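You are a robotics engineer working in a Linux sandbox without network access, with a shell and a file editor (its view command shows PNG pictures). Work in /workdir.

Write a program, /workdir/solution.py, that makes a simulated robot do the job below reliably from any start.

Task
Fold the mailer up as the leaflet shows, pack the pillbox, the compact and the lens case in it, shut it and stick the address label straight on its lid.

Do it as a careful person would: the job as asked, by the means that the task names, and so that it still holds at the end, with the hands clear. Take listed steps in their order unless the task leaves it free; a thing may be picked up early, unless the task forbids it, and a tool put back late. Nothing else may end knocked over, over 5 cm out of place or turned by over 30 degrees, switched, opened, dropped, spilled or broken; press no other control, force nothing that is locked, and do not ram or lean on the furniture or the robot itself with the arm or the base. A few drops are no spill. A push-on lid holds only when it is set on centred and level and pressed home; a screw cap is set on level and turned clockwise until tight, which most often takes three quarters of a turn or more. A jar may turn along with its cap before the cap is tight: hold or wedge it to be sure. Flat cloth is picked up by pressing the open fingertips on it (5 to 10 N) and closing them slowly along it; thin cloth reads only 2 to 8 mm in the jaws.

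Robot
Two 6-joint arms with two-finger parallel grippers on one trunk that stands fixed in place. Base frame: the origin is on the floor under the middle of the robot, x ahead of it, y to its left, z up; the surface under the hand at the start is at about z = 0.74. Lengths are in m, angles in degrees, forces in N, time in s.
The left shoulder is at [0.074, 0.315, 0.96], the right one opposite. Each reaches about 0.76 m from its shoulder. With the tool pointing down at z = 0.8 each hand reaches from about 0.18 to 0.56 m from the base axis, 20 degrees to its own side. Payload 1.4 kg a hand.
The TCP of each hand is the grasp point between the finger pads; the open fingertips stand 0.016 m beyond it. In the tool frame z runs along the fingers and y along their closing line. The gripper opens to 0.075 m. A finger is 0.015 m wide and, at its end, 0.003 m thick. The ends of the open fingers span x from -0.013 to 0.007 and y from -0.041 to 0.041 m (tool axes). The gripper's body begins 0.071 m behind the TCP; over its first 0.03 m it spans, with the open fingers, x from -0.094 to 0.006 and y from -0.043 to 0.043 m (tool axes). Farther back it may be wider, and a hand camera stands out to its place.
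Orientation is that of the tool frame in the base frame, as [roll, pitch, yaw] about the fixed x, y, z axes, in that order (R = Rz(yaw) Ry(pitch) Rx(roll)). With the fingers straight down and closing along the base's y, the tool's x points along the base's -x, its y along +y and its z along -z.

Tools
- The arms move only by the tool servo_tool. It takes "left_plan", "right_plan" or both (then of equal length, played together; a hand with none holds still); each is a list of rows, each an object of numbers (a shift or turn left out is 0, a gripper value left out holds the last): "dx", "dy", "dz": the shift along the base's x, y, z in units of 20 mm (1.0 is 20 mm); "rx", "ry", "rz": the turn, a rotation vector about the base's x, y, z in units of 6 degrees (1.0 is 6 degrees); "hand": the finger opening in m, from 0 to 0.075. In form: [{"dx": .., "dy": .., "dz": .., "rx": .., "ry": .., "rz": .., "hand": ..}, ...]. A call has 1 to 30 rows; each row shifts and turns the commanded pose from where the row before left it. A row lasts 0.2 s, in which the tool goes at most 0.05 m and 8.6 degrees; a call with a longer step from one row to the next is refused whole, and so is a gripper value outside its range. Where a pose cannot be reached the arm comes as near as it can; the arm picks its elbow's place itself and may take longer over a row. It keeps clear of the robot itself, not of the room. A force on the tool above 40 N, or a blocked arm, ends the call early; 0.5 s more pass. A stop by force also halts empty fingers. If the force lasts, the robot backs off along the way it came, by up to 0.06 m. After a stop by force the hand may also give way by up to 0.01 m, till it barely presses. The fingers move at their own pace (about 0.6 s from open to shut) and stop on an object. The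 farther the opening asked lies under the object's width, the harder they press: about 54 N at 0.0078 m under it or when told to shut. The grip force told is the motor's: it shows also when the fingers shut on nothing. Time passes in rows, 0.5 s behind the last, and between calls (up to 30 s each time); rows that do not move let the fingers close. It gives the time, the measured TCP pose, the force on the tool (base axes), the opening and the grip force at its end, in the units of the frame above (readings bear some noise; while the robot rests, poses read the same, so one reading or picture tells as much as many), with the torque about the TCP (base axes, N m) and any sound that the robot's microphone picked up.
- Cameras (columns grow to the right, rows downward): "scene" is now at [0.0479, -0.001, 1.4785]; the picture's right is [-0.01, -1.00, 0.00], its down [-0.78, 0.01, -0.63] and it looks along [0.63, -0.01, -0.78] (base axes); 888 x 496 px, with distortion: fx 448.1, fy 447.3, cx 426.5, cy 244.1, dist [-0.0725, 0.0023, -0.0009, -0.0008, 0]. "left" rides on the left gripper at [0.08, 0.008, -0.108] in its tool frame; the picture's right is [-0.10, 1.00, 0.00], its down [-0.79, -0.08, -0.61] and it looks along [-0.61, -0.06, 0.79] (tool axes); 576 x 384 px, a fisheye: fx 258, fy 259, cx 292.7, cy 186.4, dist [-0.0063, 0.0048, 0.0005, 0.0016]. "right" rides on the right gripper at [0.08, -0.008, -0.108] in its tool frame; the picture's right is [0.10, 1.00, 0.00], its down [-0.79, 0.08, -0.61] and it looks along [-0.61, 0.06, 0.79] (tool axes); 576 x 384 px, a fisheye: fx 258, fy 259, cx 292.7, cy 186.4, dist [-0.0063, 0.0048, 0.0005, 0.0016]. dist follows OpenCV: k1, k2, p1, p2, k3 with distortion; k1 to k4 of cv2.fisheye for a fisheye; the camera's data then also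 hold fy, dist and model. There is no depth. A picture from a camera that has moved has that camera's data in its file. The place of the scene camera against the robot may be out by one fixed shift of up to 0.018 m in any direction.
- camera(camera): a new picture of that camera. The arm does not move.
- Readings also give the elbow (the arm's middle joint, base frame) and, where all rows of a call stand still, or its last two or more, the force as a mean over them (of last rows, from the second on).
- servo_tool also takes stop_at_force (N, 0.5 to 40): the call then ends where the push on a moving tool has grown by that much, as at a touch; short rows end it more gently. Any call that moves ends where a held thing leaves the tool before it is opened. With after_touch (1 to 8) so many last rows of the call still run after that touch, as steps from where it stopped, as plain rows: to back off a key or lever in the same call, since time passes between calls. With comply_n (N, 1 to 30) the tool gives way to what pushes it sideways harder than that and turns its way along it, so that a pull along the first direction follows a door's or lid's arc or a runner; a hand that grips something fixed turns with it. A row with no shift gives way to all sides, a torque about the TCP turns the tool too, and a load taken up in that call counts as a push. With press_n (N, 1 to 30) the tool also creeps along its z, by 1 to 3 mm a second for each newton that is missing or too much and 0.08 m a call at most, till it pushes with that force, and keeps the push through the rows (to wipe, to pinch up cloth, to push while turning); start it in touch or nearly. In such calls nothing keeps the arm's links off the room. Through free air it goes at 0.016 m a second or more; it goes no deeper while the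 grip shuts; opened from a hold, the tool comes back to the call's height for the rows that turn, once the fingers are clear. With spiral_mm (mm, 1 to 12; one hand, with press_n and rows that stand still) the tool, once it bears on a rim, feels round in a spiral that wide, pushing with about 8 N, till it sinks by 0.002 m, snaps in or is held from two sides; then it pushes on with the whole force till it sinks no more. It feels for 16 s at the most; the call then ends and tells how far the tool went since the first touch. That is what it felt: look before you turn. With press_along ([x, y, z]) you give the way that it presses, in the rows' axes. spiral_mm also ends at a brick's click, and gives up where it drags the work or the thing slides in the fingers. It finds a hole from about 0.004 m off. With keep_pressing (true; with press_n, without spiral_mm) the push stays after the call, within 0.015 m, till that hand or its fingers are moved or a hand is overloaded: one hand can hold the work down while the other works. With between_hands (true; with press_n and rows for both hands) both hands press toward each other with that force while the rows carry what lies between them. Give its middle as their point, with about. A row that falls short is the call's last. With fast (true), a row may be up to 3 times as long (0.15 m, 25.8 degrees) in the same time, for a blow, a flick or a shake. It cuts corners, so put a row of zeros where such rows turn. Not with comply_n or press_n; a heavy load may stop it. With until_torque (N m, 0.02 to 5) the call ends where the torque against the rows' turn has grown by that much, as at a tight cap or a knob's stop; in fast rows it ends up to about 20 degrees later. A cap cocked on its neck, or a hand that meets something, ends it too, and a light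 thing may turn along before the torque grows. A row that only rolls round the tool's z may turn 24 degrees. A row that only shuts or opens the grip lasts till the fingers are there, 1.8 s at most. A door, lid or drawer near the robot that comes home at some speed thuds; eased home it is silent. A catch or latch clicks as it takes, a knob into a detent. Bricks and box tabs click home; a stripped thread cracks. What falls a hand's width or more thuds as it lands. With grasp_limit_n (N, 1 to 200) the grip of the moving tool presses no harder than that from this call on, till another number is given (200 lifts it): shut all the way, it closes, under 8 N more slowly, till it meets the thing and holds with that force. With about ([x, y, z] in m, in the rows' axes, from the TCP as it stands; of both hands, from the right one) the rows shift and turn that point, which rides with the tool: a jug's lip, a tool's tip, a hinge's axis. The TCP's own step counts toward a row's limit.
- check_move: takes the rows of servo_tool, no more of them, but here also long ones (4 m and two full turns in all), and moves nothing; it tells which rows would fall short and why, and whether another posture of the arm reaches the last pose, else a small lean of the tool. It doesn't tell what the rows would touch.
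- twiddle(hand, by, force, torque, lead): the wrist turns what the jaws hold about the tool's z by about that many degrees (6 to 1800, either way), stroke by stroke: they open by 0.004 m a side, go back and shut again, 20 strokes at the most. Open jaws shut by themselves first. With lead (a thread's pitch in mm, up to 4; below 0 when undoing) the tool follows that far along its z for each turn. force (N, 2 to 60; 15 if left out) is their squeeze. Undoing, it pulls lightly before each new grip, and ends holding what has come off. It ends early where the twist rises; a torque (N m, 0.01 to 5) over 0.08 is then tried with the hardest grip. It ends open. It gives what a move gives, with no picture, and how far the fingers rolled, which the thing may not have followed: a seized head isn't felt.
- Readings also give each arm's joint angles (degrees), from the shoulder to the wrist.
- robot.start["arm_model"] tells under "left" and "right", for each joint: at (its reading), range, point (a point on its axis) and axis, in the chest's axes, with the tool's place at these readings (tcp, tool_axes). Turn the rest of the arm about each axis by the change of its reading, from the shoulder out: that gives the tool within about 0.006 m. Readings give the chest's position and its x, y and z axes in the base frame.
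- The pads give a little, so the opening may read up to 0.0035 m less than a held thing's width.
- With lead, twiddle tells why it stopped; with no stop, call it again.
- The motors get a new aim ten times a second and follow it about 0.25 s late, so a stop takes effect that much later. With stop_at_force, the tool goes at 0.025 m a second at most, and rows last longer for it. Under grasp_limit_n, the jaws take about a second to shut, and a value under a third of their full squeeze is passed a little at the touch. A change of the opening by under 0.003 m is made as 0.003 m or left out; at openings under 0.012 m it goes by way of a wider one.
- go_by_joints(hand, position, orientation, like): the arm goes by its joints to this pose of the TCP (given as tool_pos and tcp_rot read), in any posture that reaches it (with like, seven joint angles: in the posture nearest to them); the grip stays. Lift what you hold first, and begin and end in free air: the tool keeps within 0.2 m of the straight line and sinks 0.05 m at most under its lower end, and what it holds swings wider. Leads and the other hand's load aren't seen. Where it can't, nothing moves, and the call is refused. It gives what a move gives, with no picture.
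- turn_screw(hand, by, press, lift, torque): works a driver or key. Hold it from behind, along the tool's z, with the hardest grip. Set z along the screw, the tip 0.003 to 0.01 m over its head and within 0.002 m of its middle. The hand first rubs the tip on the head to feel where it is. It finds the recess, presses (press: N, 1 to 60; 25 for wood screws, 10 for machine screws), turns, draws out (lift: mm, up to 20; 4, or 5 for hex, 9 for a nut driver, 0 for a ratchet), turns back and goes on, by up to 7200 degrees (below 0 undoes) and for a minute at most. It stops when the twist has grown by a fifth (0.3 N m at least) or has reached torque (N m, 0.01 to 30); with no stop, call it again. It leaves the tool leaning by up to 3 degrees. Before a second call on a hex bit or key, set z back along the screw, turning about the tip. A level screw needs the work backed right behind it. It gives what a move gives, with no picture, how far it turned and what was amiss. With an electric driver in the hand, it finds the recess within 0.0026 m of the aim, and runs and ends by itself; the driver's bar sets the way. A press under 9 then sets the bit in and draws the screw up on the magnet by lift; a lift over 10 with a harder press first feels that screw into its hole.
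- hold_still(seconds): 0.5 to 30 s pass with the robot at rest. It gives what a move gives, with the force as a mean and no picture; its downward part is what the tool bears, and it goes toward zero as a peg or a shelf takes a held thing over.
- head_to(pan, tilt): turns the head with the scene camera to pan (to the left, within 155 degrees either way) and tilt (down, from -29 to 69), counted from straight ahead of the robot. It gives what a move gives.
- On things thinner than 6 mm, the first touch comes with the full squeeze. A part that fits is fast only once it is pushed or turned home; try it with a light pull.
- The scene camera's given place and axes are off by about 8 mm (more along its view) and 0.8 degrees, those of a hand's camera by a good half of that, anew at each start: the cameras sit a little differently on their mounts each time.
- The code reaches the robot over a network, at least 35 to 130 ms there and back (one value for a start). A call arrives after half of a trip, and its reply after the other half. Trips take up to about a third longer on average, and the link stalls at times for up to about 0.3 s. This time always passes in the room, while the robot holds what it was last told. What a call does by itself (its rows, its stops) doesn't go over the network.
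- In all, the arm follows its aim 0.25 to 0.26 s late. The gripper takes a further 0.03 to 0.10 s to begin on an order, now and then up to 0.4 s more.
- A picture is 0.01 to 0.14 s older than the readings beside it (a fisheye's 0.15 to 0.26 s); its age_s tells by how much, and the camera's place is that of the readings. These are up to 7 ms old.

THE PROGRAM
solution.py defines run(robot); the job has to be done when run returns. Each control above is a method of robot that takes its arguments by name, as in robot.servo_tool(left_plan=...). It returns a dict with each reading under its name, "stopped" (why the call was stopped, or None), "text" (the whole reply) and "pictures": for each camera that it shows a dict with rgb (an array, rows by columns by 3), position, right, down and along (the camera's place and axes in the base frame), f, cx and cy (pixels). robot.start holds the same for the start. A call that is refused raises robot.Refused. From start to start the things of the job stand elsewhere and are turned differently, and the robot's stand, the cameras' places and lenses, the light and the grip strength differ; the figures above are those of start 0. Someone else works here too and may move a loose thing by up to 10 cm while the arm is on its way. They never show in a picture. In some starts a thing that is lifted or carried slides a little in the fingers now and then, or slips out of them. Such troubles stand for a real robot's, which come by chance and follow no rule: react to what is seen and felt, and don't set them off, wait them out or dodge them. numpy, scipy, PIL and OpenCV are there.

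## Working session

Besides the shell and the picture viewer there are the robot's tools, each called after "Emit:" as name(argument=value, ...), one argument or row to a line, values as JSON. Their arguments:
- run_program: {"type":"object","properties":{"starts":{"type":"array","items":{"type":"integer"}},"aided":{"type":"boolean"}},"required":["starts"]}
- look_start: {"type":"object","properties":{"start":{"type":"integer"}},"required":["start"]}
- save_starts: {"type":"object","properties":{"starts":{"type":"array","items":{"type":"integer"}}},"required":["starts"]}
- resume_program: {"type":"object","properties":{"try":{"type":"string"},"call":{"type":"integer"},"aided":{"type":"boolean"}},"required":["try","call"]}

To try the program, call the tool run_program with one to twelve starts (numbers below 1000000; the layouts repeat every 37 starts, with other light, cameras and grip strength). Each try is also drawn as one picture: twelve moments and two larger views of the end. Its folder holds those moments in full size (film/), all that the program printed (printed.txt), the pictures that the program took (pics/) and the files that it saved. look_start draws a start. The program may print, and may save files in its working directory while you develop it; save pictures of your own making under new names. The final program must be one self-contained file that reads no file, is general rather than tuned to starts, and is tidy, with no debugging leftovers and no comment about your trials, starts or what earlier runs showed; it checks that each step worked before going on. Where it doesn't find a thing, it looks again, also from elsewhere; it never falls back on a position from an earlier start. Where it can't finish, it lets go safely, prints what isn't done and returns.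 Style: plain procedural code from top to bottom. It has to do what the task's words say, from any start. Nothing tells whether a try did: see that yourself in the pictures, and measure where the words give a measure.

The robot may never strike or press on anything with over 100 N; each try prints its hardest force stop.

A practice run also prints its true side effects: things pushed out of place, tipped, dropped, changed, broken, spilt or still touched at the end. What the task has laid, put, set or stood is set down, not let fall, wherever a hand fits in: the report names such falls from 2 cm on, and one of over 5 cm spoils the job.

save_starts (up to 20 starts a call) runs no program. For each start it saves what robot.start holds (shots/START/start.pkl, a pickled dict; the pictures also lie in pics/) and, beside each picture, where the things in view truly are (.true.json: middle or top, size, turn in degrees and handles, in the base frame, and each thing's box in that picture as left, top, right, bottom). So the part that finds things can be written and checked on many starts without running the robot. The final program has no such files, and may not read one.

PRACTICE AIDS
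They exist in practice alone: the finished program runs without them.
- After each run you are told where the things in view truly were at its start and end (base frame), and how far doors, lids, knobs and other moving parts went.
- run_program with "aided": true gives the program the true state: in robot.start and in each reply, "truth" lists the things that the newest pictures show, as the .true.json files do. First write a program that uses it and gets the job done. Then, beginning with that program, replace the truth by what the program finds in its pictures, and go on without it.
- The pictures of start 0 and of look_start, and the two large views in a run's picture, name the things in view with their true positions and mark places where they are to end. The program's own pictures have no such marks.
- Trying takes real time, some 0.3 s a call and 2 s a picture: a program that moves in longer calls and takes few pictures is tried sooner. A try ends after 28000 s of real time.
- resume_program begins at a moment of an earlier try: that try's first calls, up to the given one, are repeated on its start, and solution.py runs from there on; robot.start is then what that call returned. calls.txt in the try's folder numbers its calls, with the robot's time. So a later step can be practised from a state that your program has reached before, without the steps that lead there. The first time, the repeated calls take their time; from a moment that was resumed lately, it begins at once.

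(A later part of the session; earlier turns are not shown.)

View /tmp/a.png

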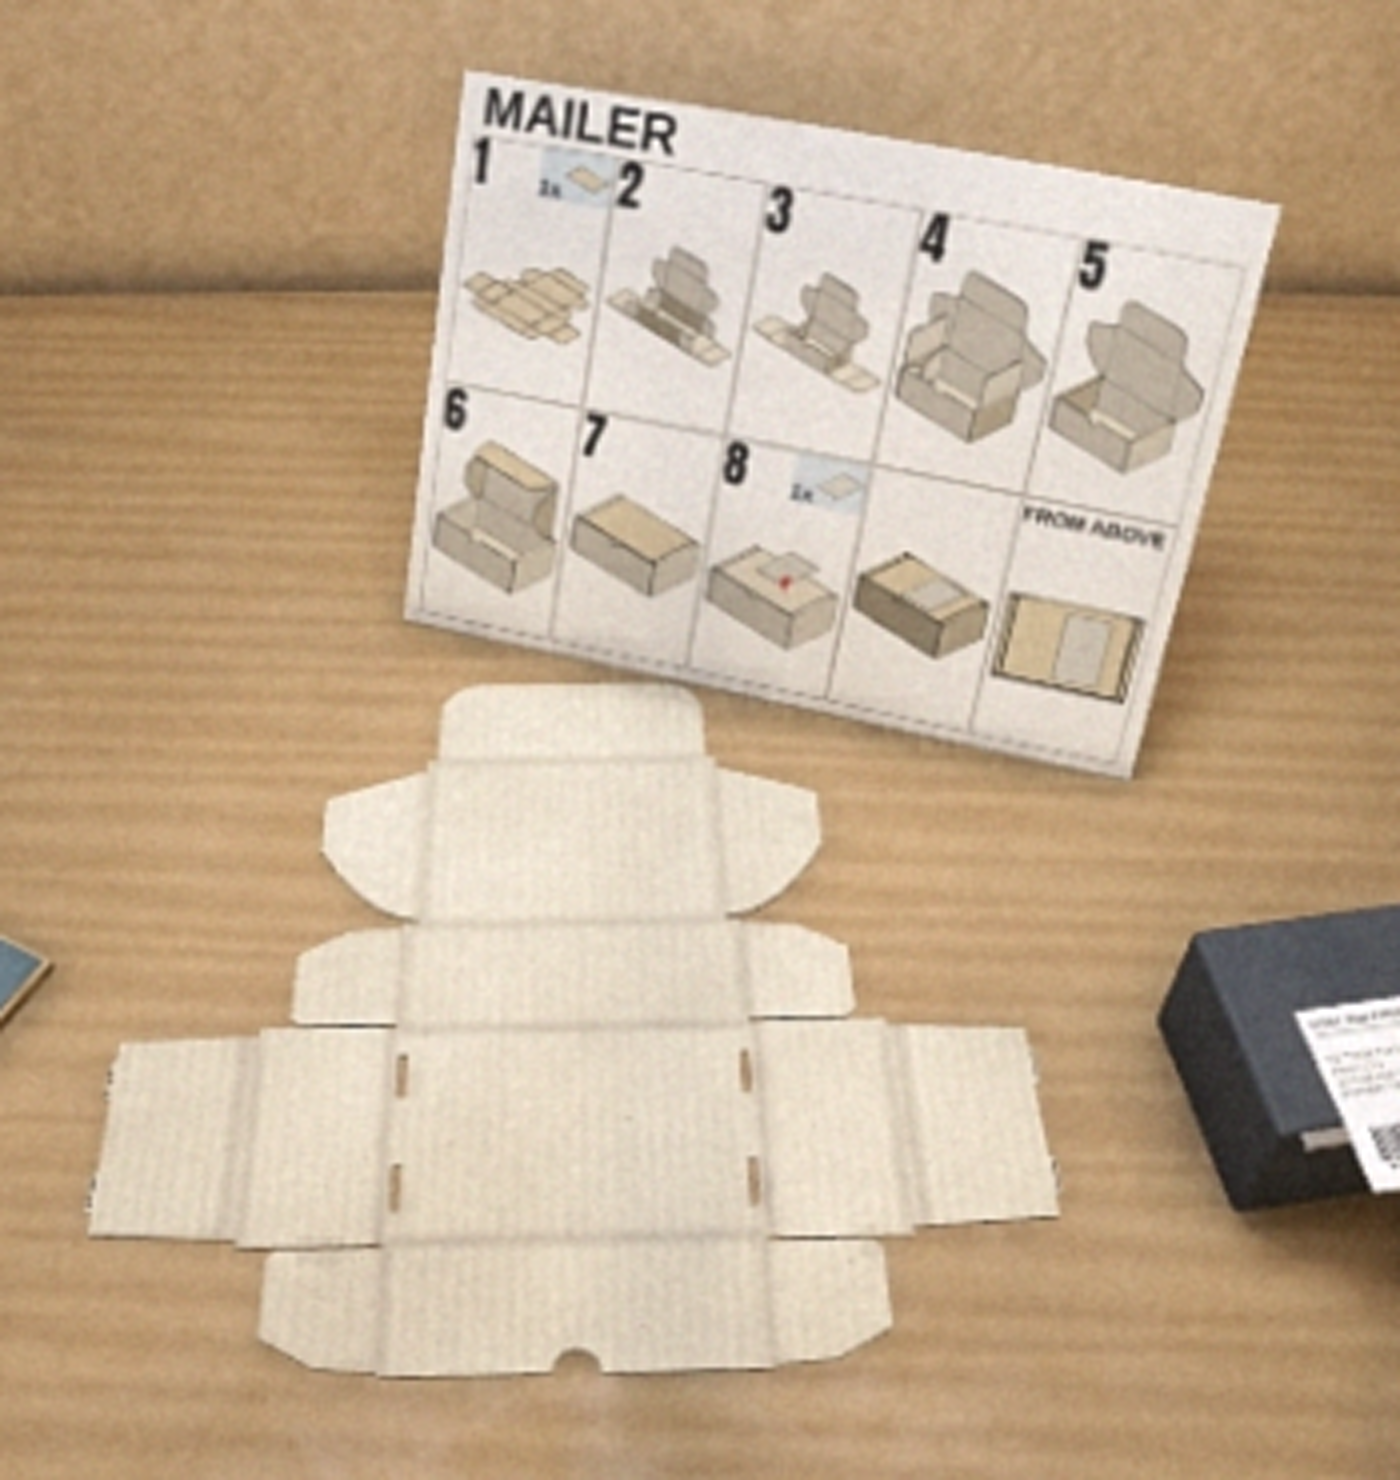

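View /tmp/m0.png

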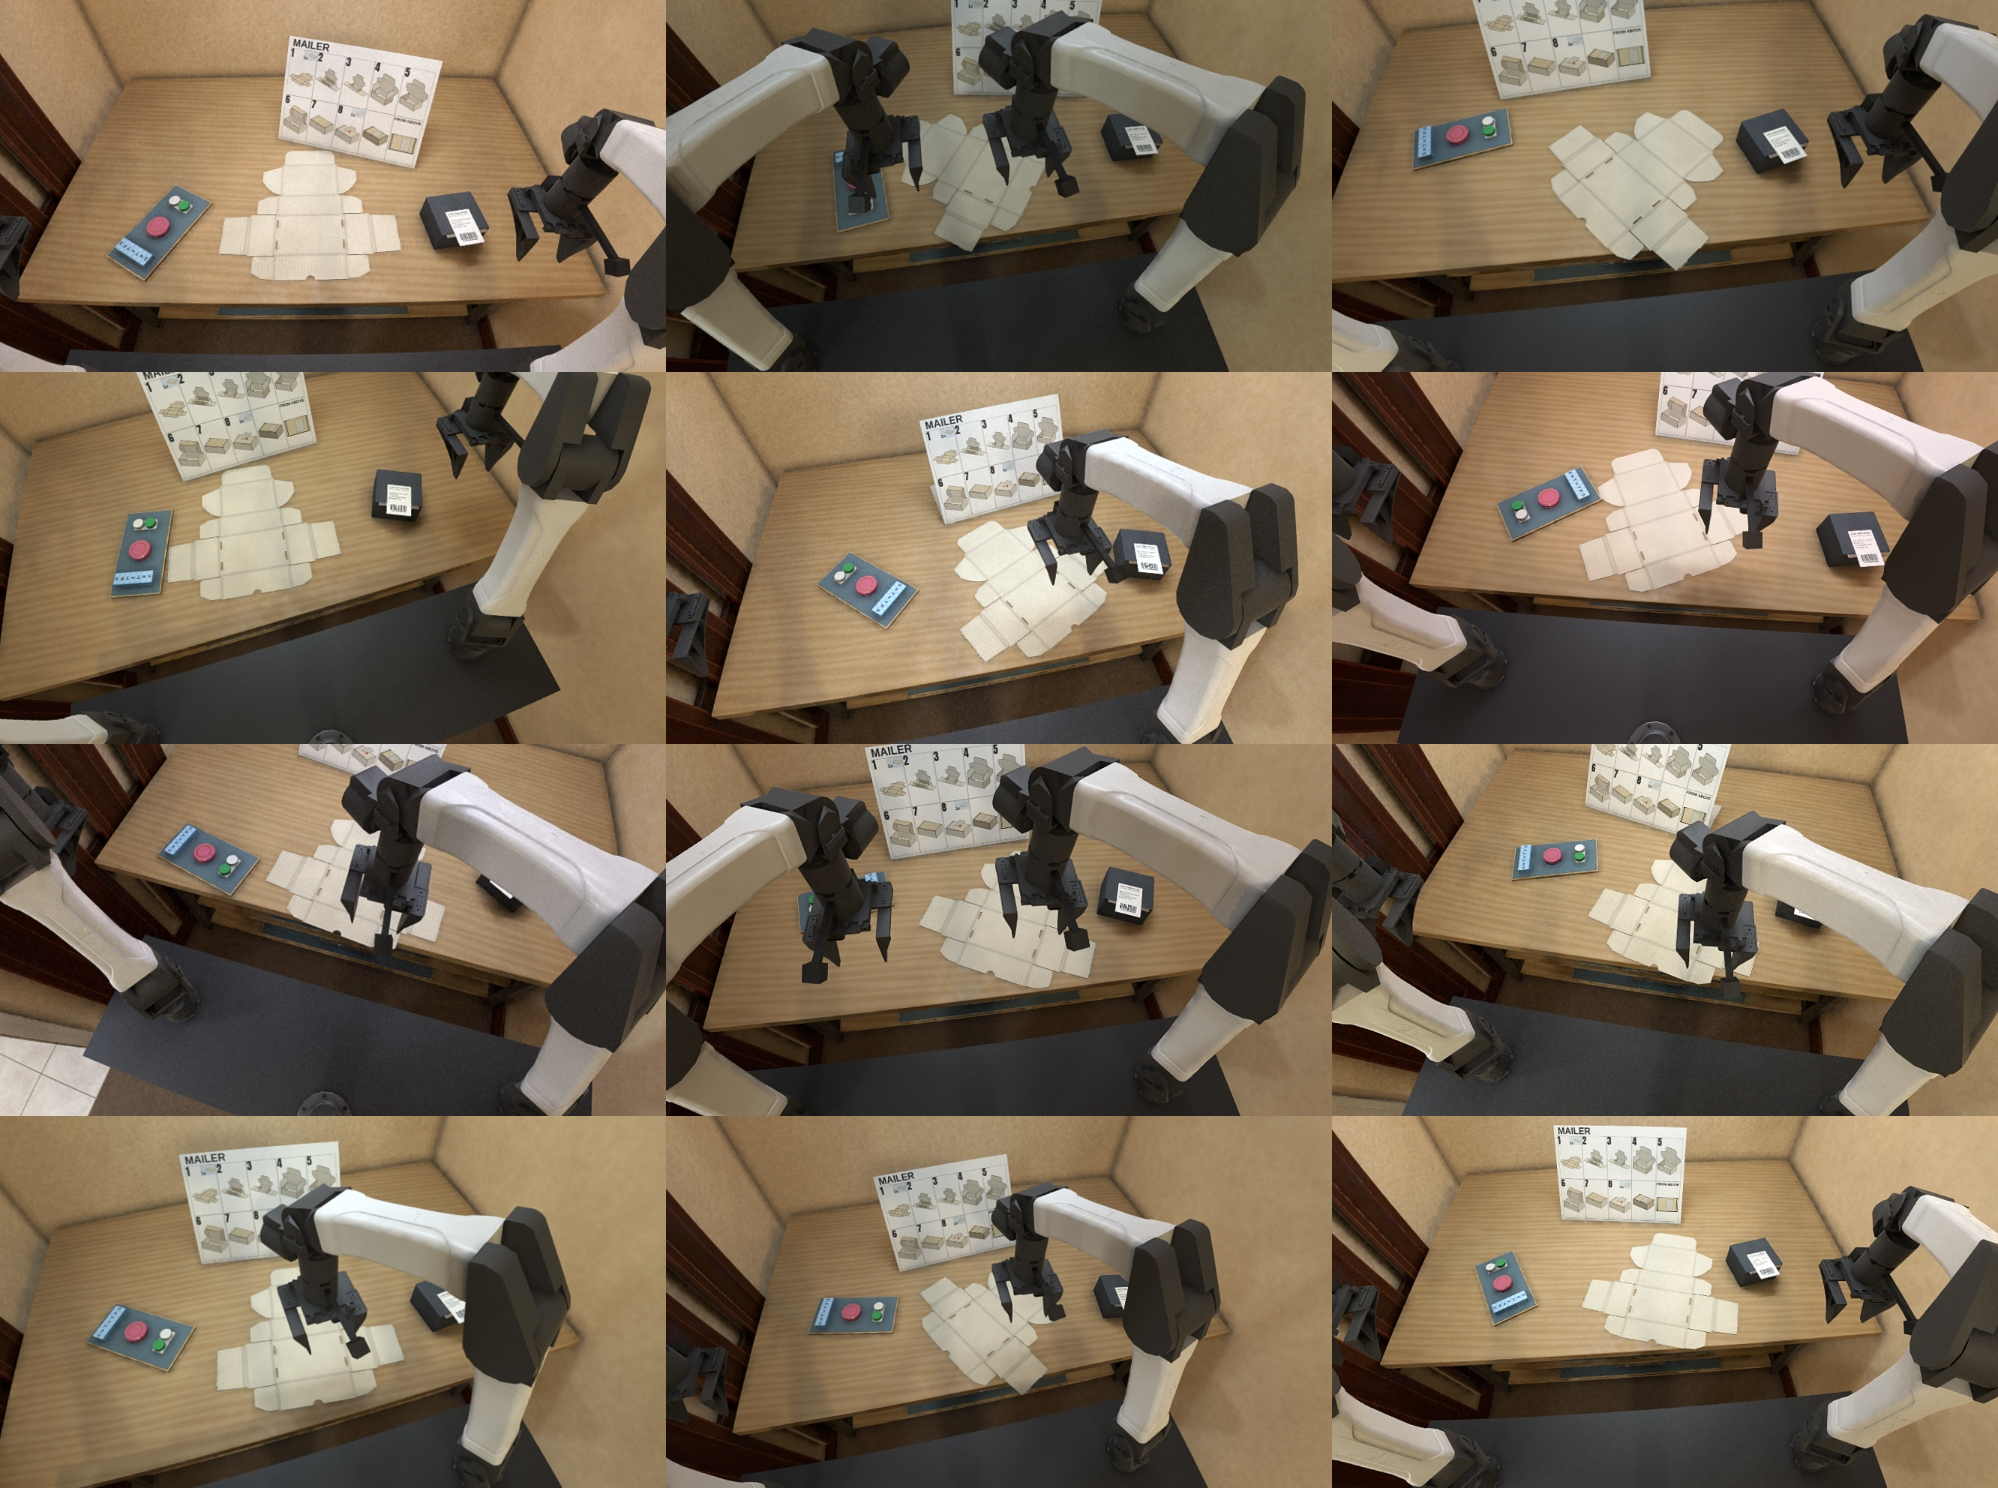

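View /tmp/m1.png

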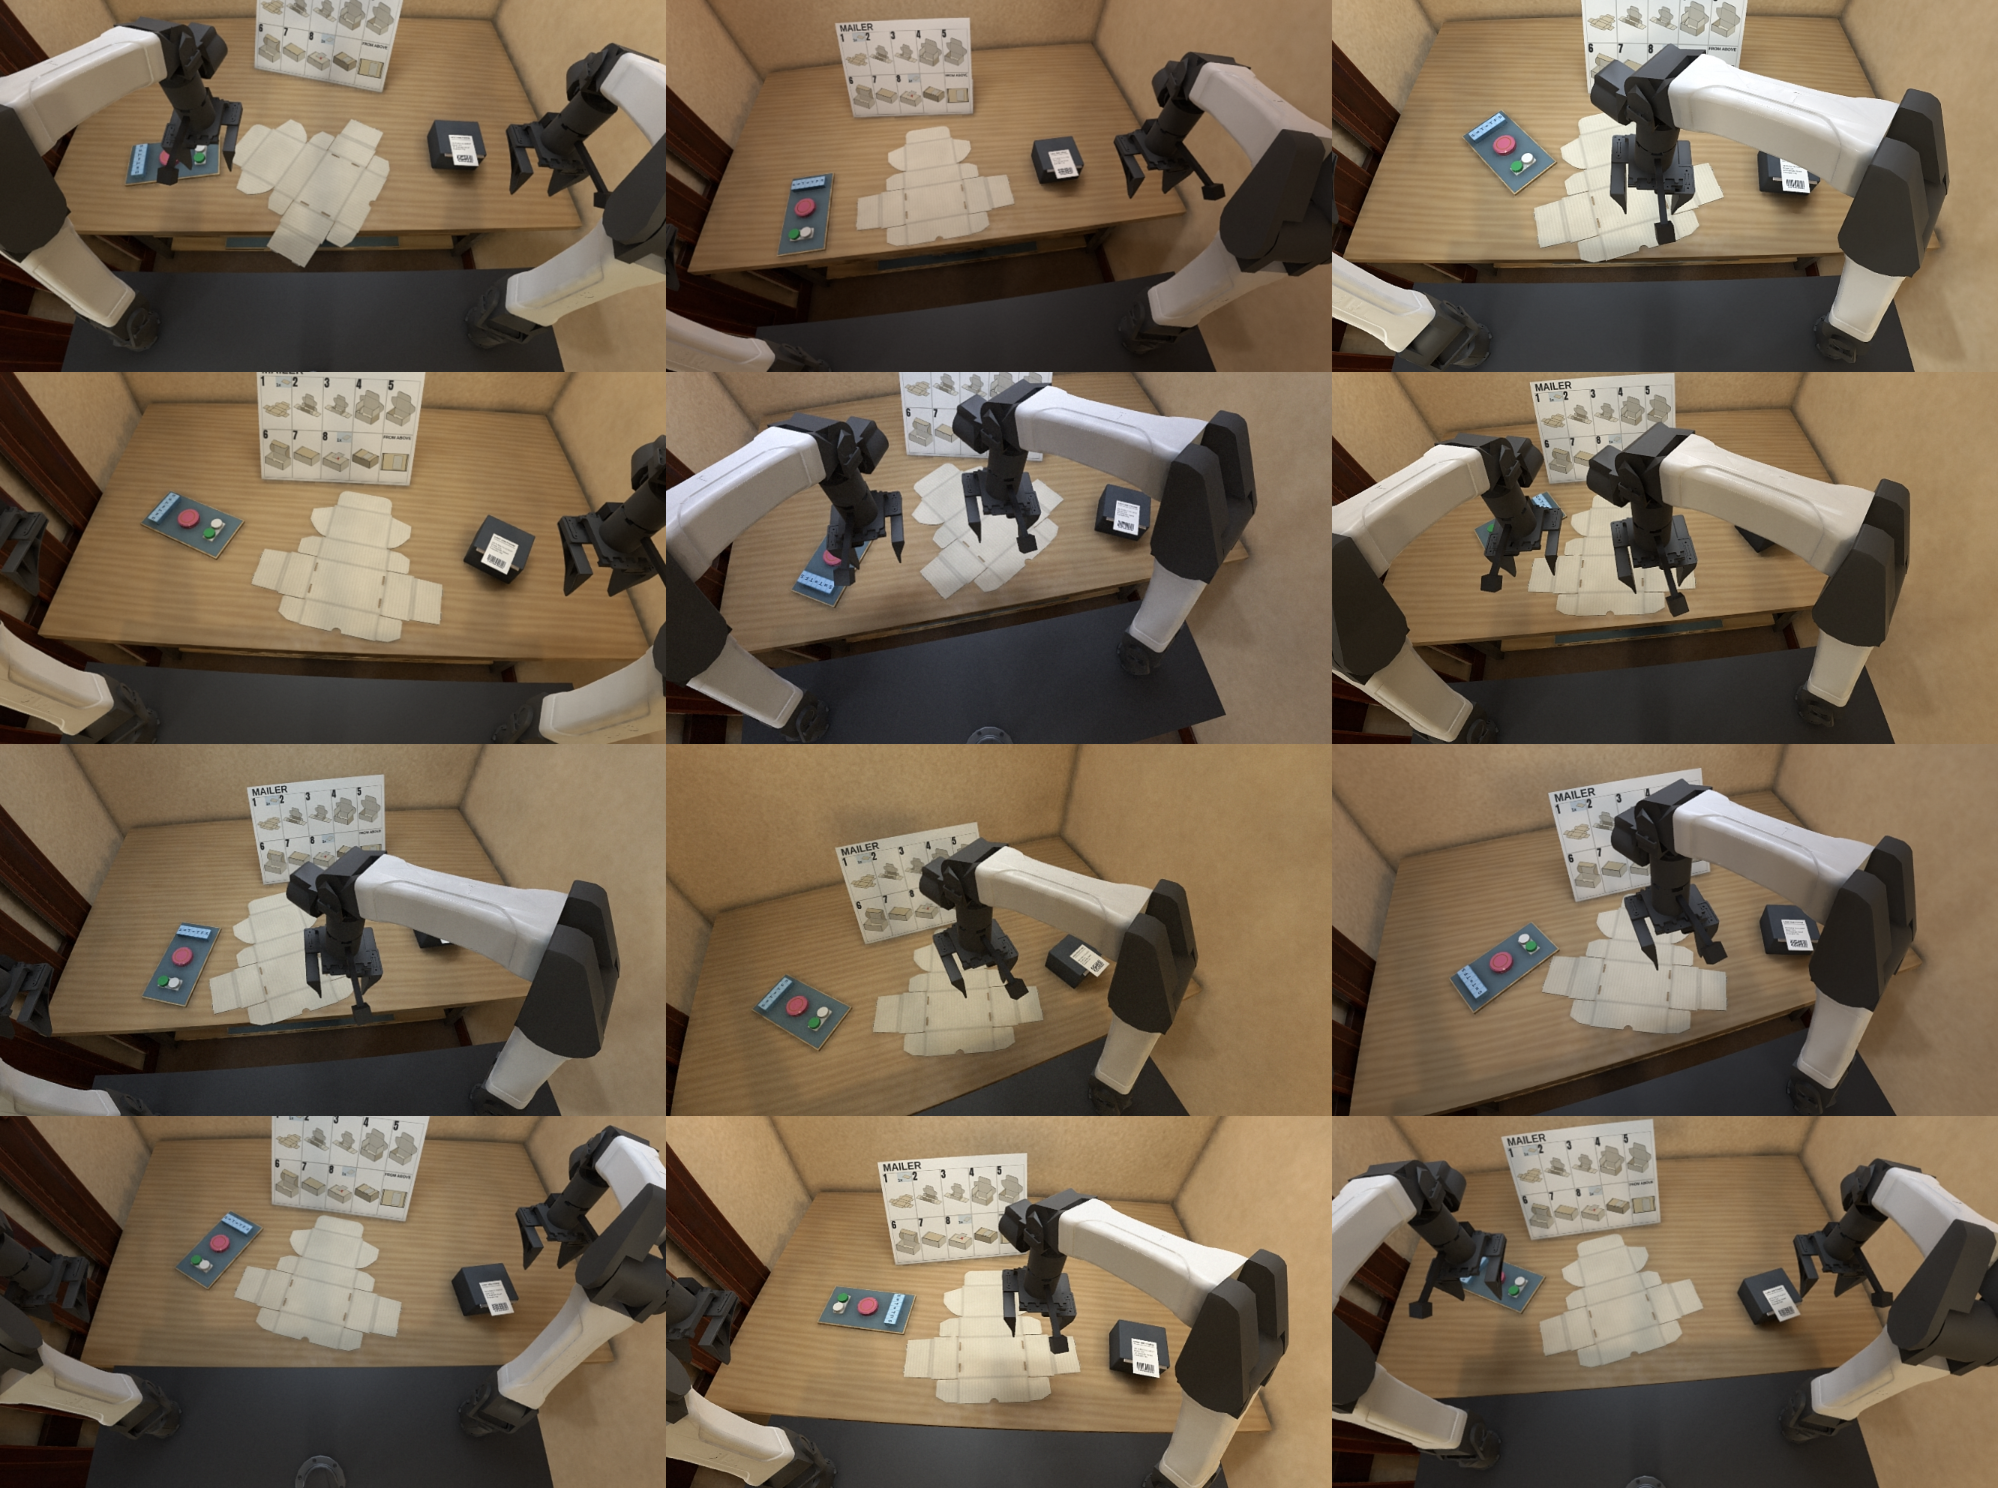

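View /tmp/m2.png

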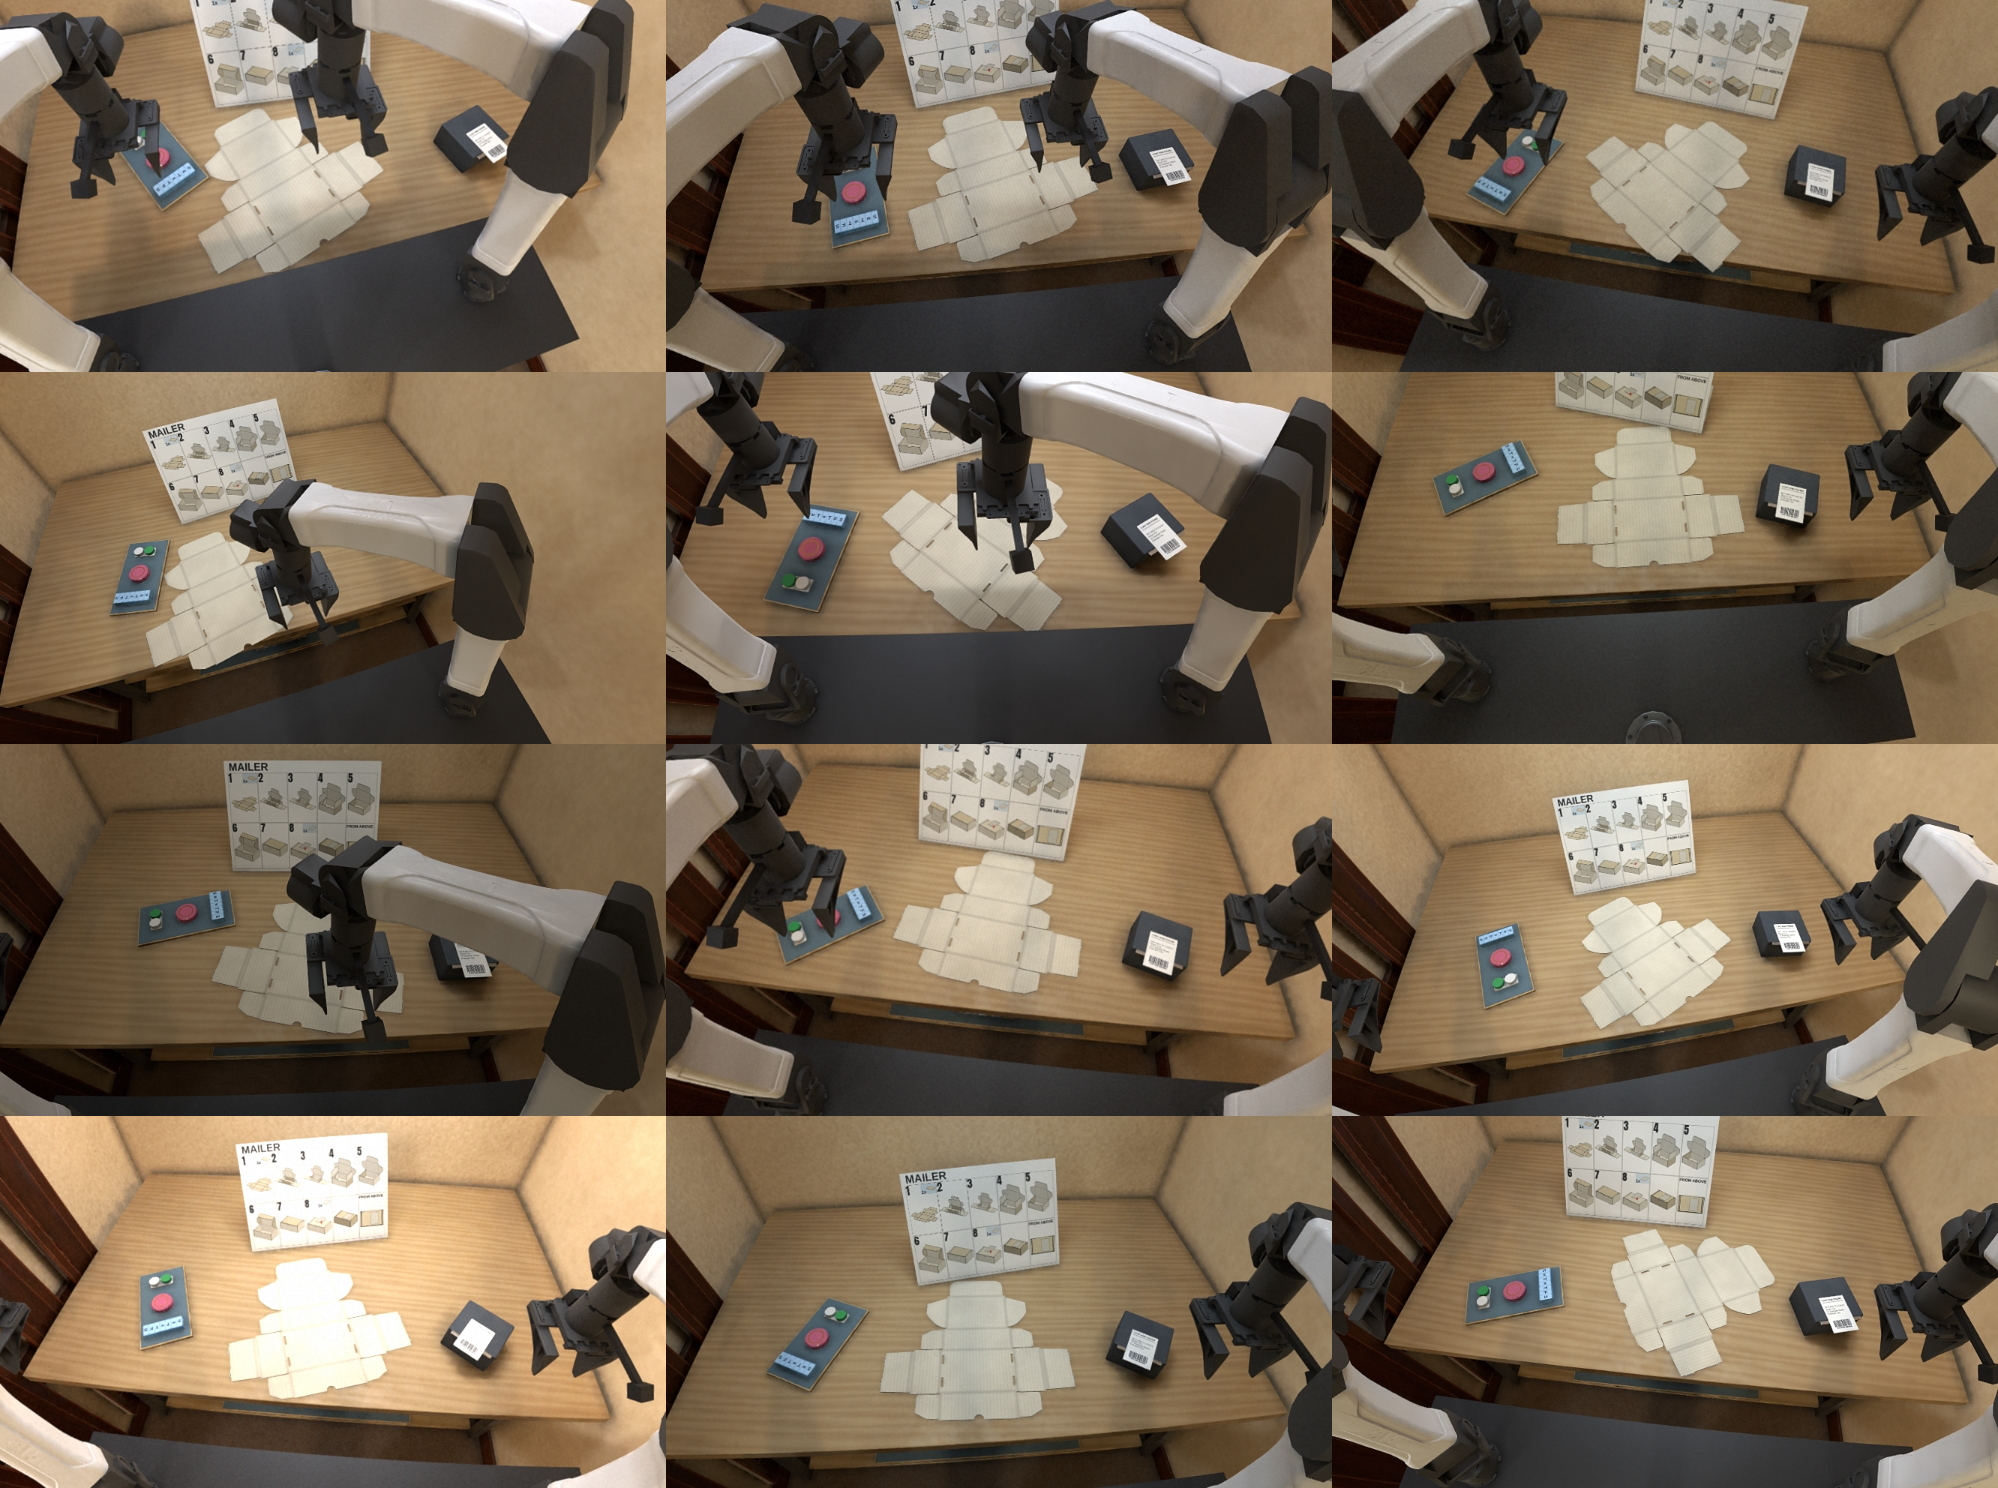

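```bash
cd /workdir; python3 -c "
import json,glob,numpy as np
from collections import defaultdict
D=defaultdict(list)
for s in range(37):
    T={}
    for c in ['scene','left','right']:
        for x in json.load(open(f'shots/{s}/pics/000_{c}.true.json'))['things']: T[x['name']]=x
    m=T['mailer']; a=np.radians(m['yaw']+90); R=np.array([[np.cos(a),-np.sin(a),0],[np.sin(a),np.cos(a),0],[0,0,1]])
    c=np.array(m['centre'])
    for n,x in T.items():
        if n.startswith('mailer') and 'pivot' in x:
            f=lambda p:R.T@(np.array(p)-c)
            D[n].append((f(x['centre']),f(x['pivot']),R.T@x['axis'],f(x['handles'][0]) if 'handles' in x else np.zeros(3),x['now'],x['shut_open']))
        else: D[n]
for n,v in D.items():
    if v: print(n,len(v),[np.round(np.mean([x[i] for x in v],0),4).tolist() for i in range(6)],np.round(np.std([x[1] for x in v],0),4))
    else: print(n)
"
```

```text
mailer
pillbox
mailer inside
compact
lens case
address label
label feeder
mailer right inner wall 31 [[-0.0003, -0.1893, 0.0], [-0.0002, -0.1582, 0.0], [-1.0002, 0.0021, 0.0], [-0.0003, -0.2125, 0.0], 0.0, [90.0, 0.0]] [0.0008 0.0004 0.    ]
mailer right wall top 33 [[-0.0002, -0.1549, 0.0], [-0.0001, -0.1514, 0.0], [-1.0003, 0.0017, 0.0], [0.0, 0.0, 0.0], 0.0, [90.0, 0.0]] [0.0009 0.0005 0.    ]
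mailer right front ear 31 [[-0.0867, -0.11, 0.0], [-0.0888, -0.0849, 0.0], [-1.0, 0.0019, 0.0], [-0.0829, -0.1294, 0.0], 0.0, [90.0, 0.0]] [0.0006 0.0006 0.    ]
lost property board
mailer right outer wall 32 [[-0.0001, -0.1201, 0.0], [-0.0001, -0.0883, 0.0], [-1.0005, 0.002, 0.0], [0.0, 0.0, 0.0], 0.0, [90.0, 0.0]] [0.0008 0.0003 0.    ]
mailer left front ear 23 [[-0.0865, 0.1099, 0.0], [-0.0887, 0.0848, 0.0], [1.0005, -0.002, 0.0], [-0.0826, 0.1293, 0.0], 0.0, [90.0, 0.0]] [0.0005 0.0005 0.    ]
mailer left inner wall 15 [[0.0001, 0.1888, 0.0], [-0.0002, 0.1579, 0.0], [1.0007, -0.0004, 0.0], [0.0, 0.2123, 0.0], 0.0, [90.0, 0.0]] [0.001  0.0004 0.    ]
mailer left wall top 19 [[0.0, 0.1548, 0.0], [0.0001, 0.1511, 0.0], [1.0006, -0.001, 0.0], [0.0, 0.0, 0.0], 0.0, [90.0, 0.0]] [0.0008 0.0005 0.    ]
mailer front wall 25 [[-0.0875, -0.0001, 0.0], [-0.0564, -0.0, 0.0], [0.0022, 1.0, 0.0], [0.0, 0.0, 0.0], 0.0, [90.0, 0.0]] [0.0003 0.0004 0.    ]
mailer left outer wall 22 [[0.0001, 0.1199, 0.0], [0.0001, 0.088, 0.0], [1.0001, -0.0015, 0.0], [0.0, 0.0, 0.0], 0.0, [90.0, 0.0]] [0.0005 0.0004 0.    ]
mailer left back ear 9 [[0.0866, 0.1101, 0.0], [0.0887, 0.0848, 0.0], [1.0009, -0.0007, 0.0], [0.0828, 0.1292, 0.0], 0.0, [90.0, 0.0]] [0.0005 0.0007 0.    ]
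mailer left lid wing 4 [[0.1744, 0.1004, 0.0], [0.1727, 0.0773, 0.0], [0.9994, 0.0024, 0.0], [0.1862, 0.1231, 0.0], 0.0, [90.0, 0.0]] [0.0004 0.0015 0.    ]
mailer back wall 22 [[0.088, -0.0003, 0.0], [0.0565, -0.0002, 0.0], [-0.0027, -1.0007, 0.0], [0.0, 0.0, 0.0], 0.0, [90.0, 0.0]] [0.0004 0.0006 0.    ]
mailer right lid wing 8 [[0.1749, -0.0999, 0.0], [0.1728, -0.0766, 0.0], [-1.0009, -0.0004, 0.0], [0.1865, -0.1227, 0.0], 0.0, [90.0, 0.0]] [0.0005 0.0009 0.    ]
mailer right back ear 21 [[0.0866, -0.1102, 0.0], [0.0886, -0.0851, 0.0], [-1.0005, 0.0025, 0.0], [0.0825, -0.1295, 0.0], 0.0, [90.0, 0.0]] [0.0005 0.0006 0.    ]
mailer tuck flap 3 [[0.2574, 0.0006, 0.0], [0.2292, 0.0004, 0.0], [0.0017, -1.0032, 0.0], [0.2774, 0.0005, 0.0], 0.0, [90.0, 0.0]] [0.0005 0.0008 0.    ]
mailer lid 4 [[0.1746, -0.0001, 0.0], [0.1195, 0.0002, 0.0], [-0.0002, -1.0023, 0.0], [0.0, 0.0, 0.0], 0.0, [90.0, 0.0]] [0.0004 0.0004 0.    ]
```

```bash
mkdir -p /workdir/dev; cd /workdir; cat > solution.py <<'EOF'
import time, numpy as np
from scipy.spatial.transform import Rotation as Rot
def pose(r,h):
    return np.array(r[h+'_tool_pos']), Rot.from_euler('xyz',r[h+'_tcp_rot'],degrees=True)
def rows(p0,R0,p1,R1,hand=None,v=0.03,w=7):
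    d=p1-p0; rv=(R1*R0.inv()).as_rotvec(degrees=True)
    n=int(max(1,np.ceil(np.linalg.norm(d)/v),np.ceil(np.linalg.norm(rv)/w)))
    r=dict(zip(['dx','dy','dz','rx','ry','rz'],list(d/n/0.02)+list(rv/n/6)))
    if hand is not None: r['hand']=hand
    return [dict(r) for _ in range(n)]
def run(robot):
    s=robot.start
    print([k for k in s])
    print(s.get('truth'))
    p,R=pose(s,'right')
    t=time.time()
    r=robot.servo_tool(right_plan=[{}]*2); print(r['text'],list(r['pictures']),time.time()-t, list(r))
    print(r.get('truth'))
    for i in range(3):
        r=robot.servo_tool(right_plan=[{'dx':1.0}]); print(r['t'],r['right_tool_pos'],r['right_tcp_rot'],r['right_ft_force'])
    for i in range(5):
        r=robot.servo_tool(right_plan=[{'dx':-0.1}]); print(r['t'],r['right_tool_pos'],r['right_tcp_rot'],r['right_ft_force'])
    for i in range(5):
        r=robot.servo_tool(right_plan=[{'dz':0.1}]); print(r['t'],r['right_tool_pos'],r['right_tcp_rot'],r['right_ft_force'])
    for i in range(3):
        r=robot.servo_tool(right_plan=[{}]); print(r['t'],r['right_tool_pos'],r['right_tcp_rot'],r['right_ft_force'])
    p,R=pose(r,'right')
    R1=Rot.from_euler('xyz',[180,0,180],degrees=True)
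    R1=Rot.from_euler('y',-85,degrees=True)*R1
    pl=rows(p,R,np.array([0.62,-0.15,0.95]),R1)
    print(robot.check_move(right_plan=pl))
    r=robot.servo_tool(right_plan=pl); print(r['text'])
    r=robot.camera(camera='right'); print(r['text']); print(r.get('truth'))
    r=robot.camera(camera='scene')
    p,R=pose(r,'left') if 'left_tool_pos' in r else pose(s,'left')
    R2=Rot.from_euler('z',-90,degrees=True)*Rot.from_euler('y',-85,degrees=True)*Rot.from_euler('xyz',[180,0,180],degrees=True)
    R2=Rot.from_euler('z',30,degrees=True)*R2
    r=robot.servo_tool(left_plan=rows(p,R,np.array([0.5,0.05,1.0]),R2,hand=0.0)); print(r['text'])
    r=robot.camera(camera='left')
    r=robot.camera(camera='scene')
EOF
```

```text
(no output)
```

Emit:
run_program(
  starts=[0],
  aided=true,
)

```text
start 0: the program ran to its end; ended at 22 s after 24 calls; force stops 0; side effects: none; picture: runs/003_start0/film.png
truly, at the start (base frame, m): mailer middle [0.463, 0.016, 0.741], turned -89.0 degrees; pillbox middle [0.403, 0.433, 0.759], turned 62.0 degrees; mailer inside top [0.467, 0.016, 0.743], turned -89.0 degrees; compact middle [0.474, 0.395, 0.758], turned 62.0 degrees; lens case middle [0.544, 0.357, 0.758], turned 62.0 degrees; address label middle [0.436, -0.342, 0.815], turned -82.0 degrees; label feeder middle [0.474, -0.336, 0.777], turned -82.0 degrees; mailer right inner wall middle [0.466, -0.173, 0.741], turned to 0.0 degrees (shut 90.0, open 0.0); mailer right wall top middle [0.465, -0.139, 0.741], turned to 0.0 degrees (shut 90.0, open 0.0); mailer right front ear middle [0.378, -0.095, 0.741], turned to -0.0 degrees (shut 90.0, open 0.0); lost property board middle [0.478, 0.392, 0.745], turned 62.0 degrees; mailer right outer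 wall middle [0.465, -0.104, 0.741], turned to -0.0 degrees (shut 90.0, open 0.0)
truly, at the end (base frame, m): mailer middle [0.463, 0.016, 0.741], turned -89.0 degrees; pillbox middle [0.403, 0.433, 0.759], turned 62.0 degrees; mailer inside top [0.467, 0.016, 0.743], turned -89.0 degrees; compact middle [0.474, 0.395, 0.758], turned 62.0 degrees; address label middle [0.436, -0.342, 0.815], turned -82.0 degrees; mailer right lid wing middle [0.639, -0.082, 0.741], turned to 0.0 degrees (shut 90.0, open 0.0); mailer right back ear middle [0.551, -0.093, 0.741], turned to 0.0 degrees (shut 90.0, open 0.0); mailer leaflet middle [0.83, -0.112, 0.873], turned -108.0 degrees; mailer back wall middle [0.551, 0.017, 0.741], turned to -0.0 degrees (shut 90.0, open 0.0); mailer right wall top middle [0.465, -0.139, 0.741], turned to 0.0 degrees (shut 90.0, open 0.0); mailer right inner wall middle [0.466, -0.173, 0.741], turned to 0.0 degrees (shut 90.0, open 0.0); mailer left back ear middle [0.548, 0.127, 0.741], turned to 0.0 degrees (shut 90.0, open 0.0); mailer right outer wall middle [0.465, -0.104, 0.741], turned to -0.0 degrees (shut 90.0, open 0.0); mailer left outer wall middle [0.462, 0.136, 0.741], turned to -0.0 degrees (shut 90.0, open 0.0); mailer lid middle [0.638, 0.018, 0.741], turned to -0.0 degrees (shut 90.0, open 0.0); mailer left wall top middle [0.461, 0.171, 0.741], turned to 0.0 degrees (shut 90.0, open 0.0)
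truly, parts that move: mailer right inner wall turns from 90 (shut) to 0 (open) degrees: 0 at the start, 0 to 0 on the way, 0 at the end; mailer right wall top turns from 90 (shut) to 0 (open) degrees: 0 at the start, 0 to 0 on the way, 0 at the end; mailer right front ear turns from 90 (shut) to 0 (open) degrees: -0 at the start, -0 to -0 on the way, -0 at the end; mailer right outer wall turns from 90 (shut) to 0 (open) degrees: -0 at the start, -0 to -0 on the way, -0 at the end; mailer right back ear turns from 90 (shut) to 0 (open) degrees: 0 at the start, 0 to 0 on the way, 0 at the end; mailer right lid wing turns from 90 (shut) to 0 (open) degrees: 0 at the start, 0 to 0 on the way, 0 at the end; mailer lid turns from 90 (shut) to 0 (open) degrees: -0 at the start, -0 to -0 on the way, -0 at the end; mailer back wall turns from 90 (shut) to 0 (open) degrees: -0 at the start, -0 to -0 on the way, -0 at the end
.0, 'shut_open': [90.0, 0.0]}, {'name': 'mailer right back ear', 'centre': [0.551, -0.093, 0.741], 'handles': [[0.548, -0.113, 0.741]], 'moves': 'turns', 'axis': [-1.0, -0.01, 0.0], 'pivot': [0.553, -0.068, 0.741], 'now': 0.0, 'shut_open': [90.0, 0.0]}, {'name': 'mailer leaflet', 'centre': [0.83, -0.112, 0.873], 'size': [0.42, 0.193, 0.265], 'yaw': -108.0, 'tilt': 0, 'foot_top_z': [0.74, 1.005]}, {'name': 'mailer right wall top', 'centre': [0.465, -0.139, 0.741], 'moves': 'turns', 'axis': [-1.0, -0.01, 0.0], 'pivot': [0.465, -0.136, 0.741], 'now': 0.0, 'shut_open': [90.0, 0.0]}, {'name': 'mailer right inner wall', 'centre': [0.466, -0.173, 0.741], 'handles': [[0.466, -0.197, 0.741]], 'moves': 'turns', 'axis': [-1.0, -0.01, 0.0], 'pivot': [0.465, -0.142, 0.741], 'now': 0.0, 'shut_open': [90.0, 0.0]}, {'name': 'mailer right outer wall', 'centre': [0.465, -0.104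, 0.741], 'moves': 'turns', 'axis': [-1.0, -0.01, 0.0], 'pivot': [0.464, -0.073, 0.741], 'now': -0.0, 'shut_open': [90.0, 0.0]}, {'name': 'mailer lid', 'centre': [0.638, 0.018, 0.741], 'moves': 'turns', 'axis': [0.01, -1.0, 0.0], 'pivot': [0.583, 0.017, 0.741], 'now': -0.0, 'shut_open': [90.0, 0.0]}, {'name': 'mailer back wall', 'centre': [0.551, 0.017, 0.741], 'moves': 'turns', 'axis': [0.01, -1.0, 0.0], 'pivot': [0.52, 0.016, 0.741], 'now': -0.0, 'shut_open': [90.0, 0.0]}, {'name': 'label feeder', 'centre': [0.474, -0.336, 0.777], 'size': [0.12, 0.118, 0.075], 'yaw': -82.0, 'tilt': 0, 'foot_top_z': [0.74, 0.815]}, {'name': 'mailer tuck flap', 'centre': [0.72, 0.019, 0.741], 'handles': [[0.74, 0.019, 0.741]], 'moves': 'turns', 'axis': [0.01, -1.0, 0.0], 'pivot': [0.692, 0.019, 0.741], 'now': -0.0, 'shut_open': [90.0, 0.0]}]
t: 22.1
left_tool_pos: [0.4955, 0.0589, 0.9886]
left_tcp_rot: [-171.6, 82.2, 130.0]
left_ft_force: [-6.6, 3.6, 1.3]
left_wrist_torque: [0.1, 0.07, 0.11]
left_gripper_width: 0.0
left_grip_force: 38.1
left_joint angles: [16.6, 15.5, 0.0, 123.8, -39.0, 48.6, -5.7]
left_elbow: [0.1471, 0.2742, 1.2141]
right_tool_pos: [0.6145, -0.1502, 0.9534]
right_tcp_rot: [174.3, 83.7, 174.5]
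right_ft_force: [-5.6, -3.1, 0.9]
right_wrist_torque: [0.04, 0.17, 0.13]
right_gripper_width: 0.075
right_grip_force: 0.0
right_joint angles: [20.7, 30.7, 0.0, 113.3, -47.3, 110.2, 3.0]
right_elbow: [0.2048, -0.245, 1.1871]
left joints allow a turn about the tool's z of: [110.0, -120.0]
chest position: [-0.0, 0.0, 0.96]
chest axes: [[1.0, 0.0, 0.0], [0.0, 1.0, 0.0], [0.0, 0.0, 1.0]]
head pan, tilt: [-0.6, 51.1]
```

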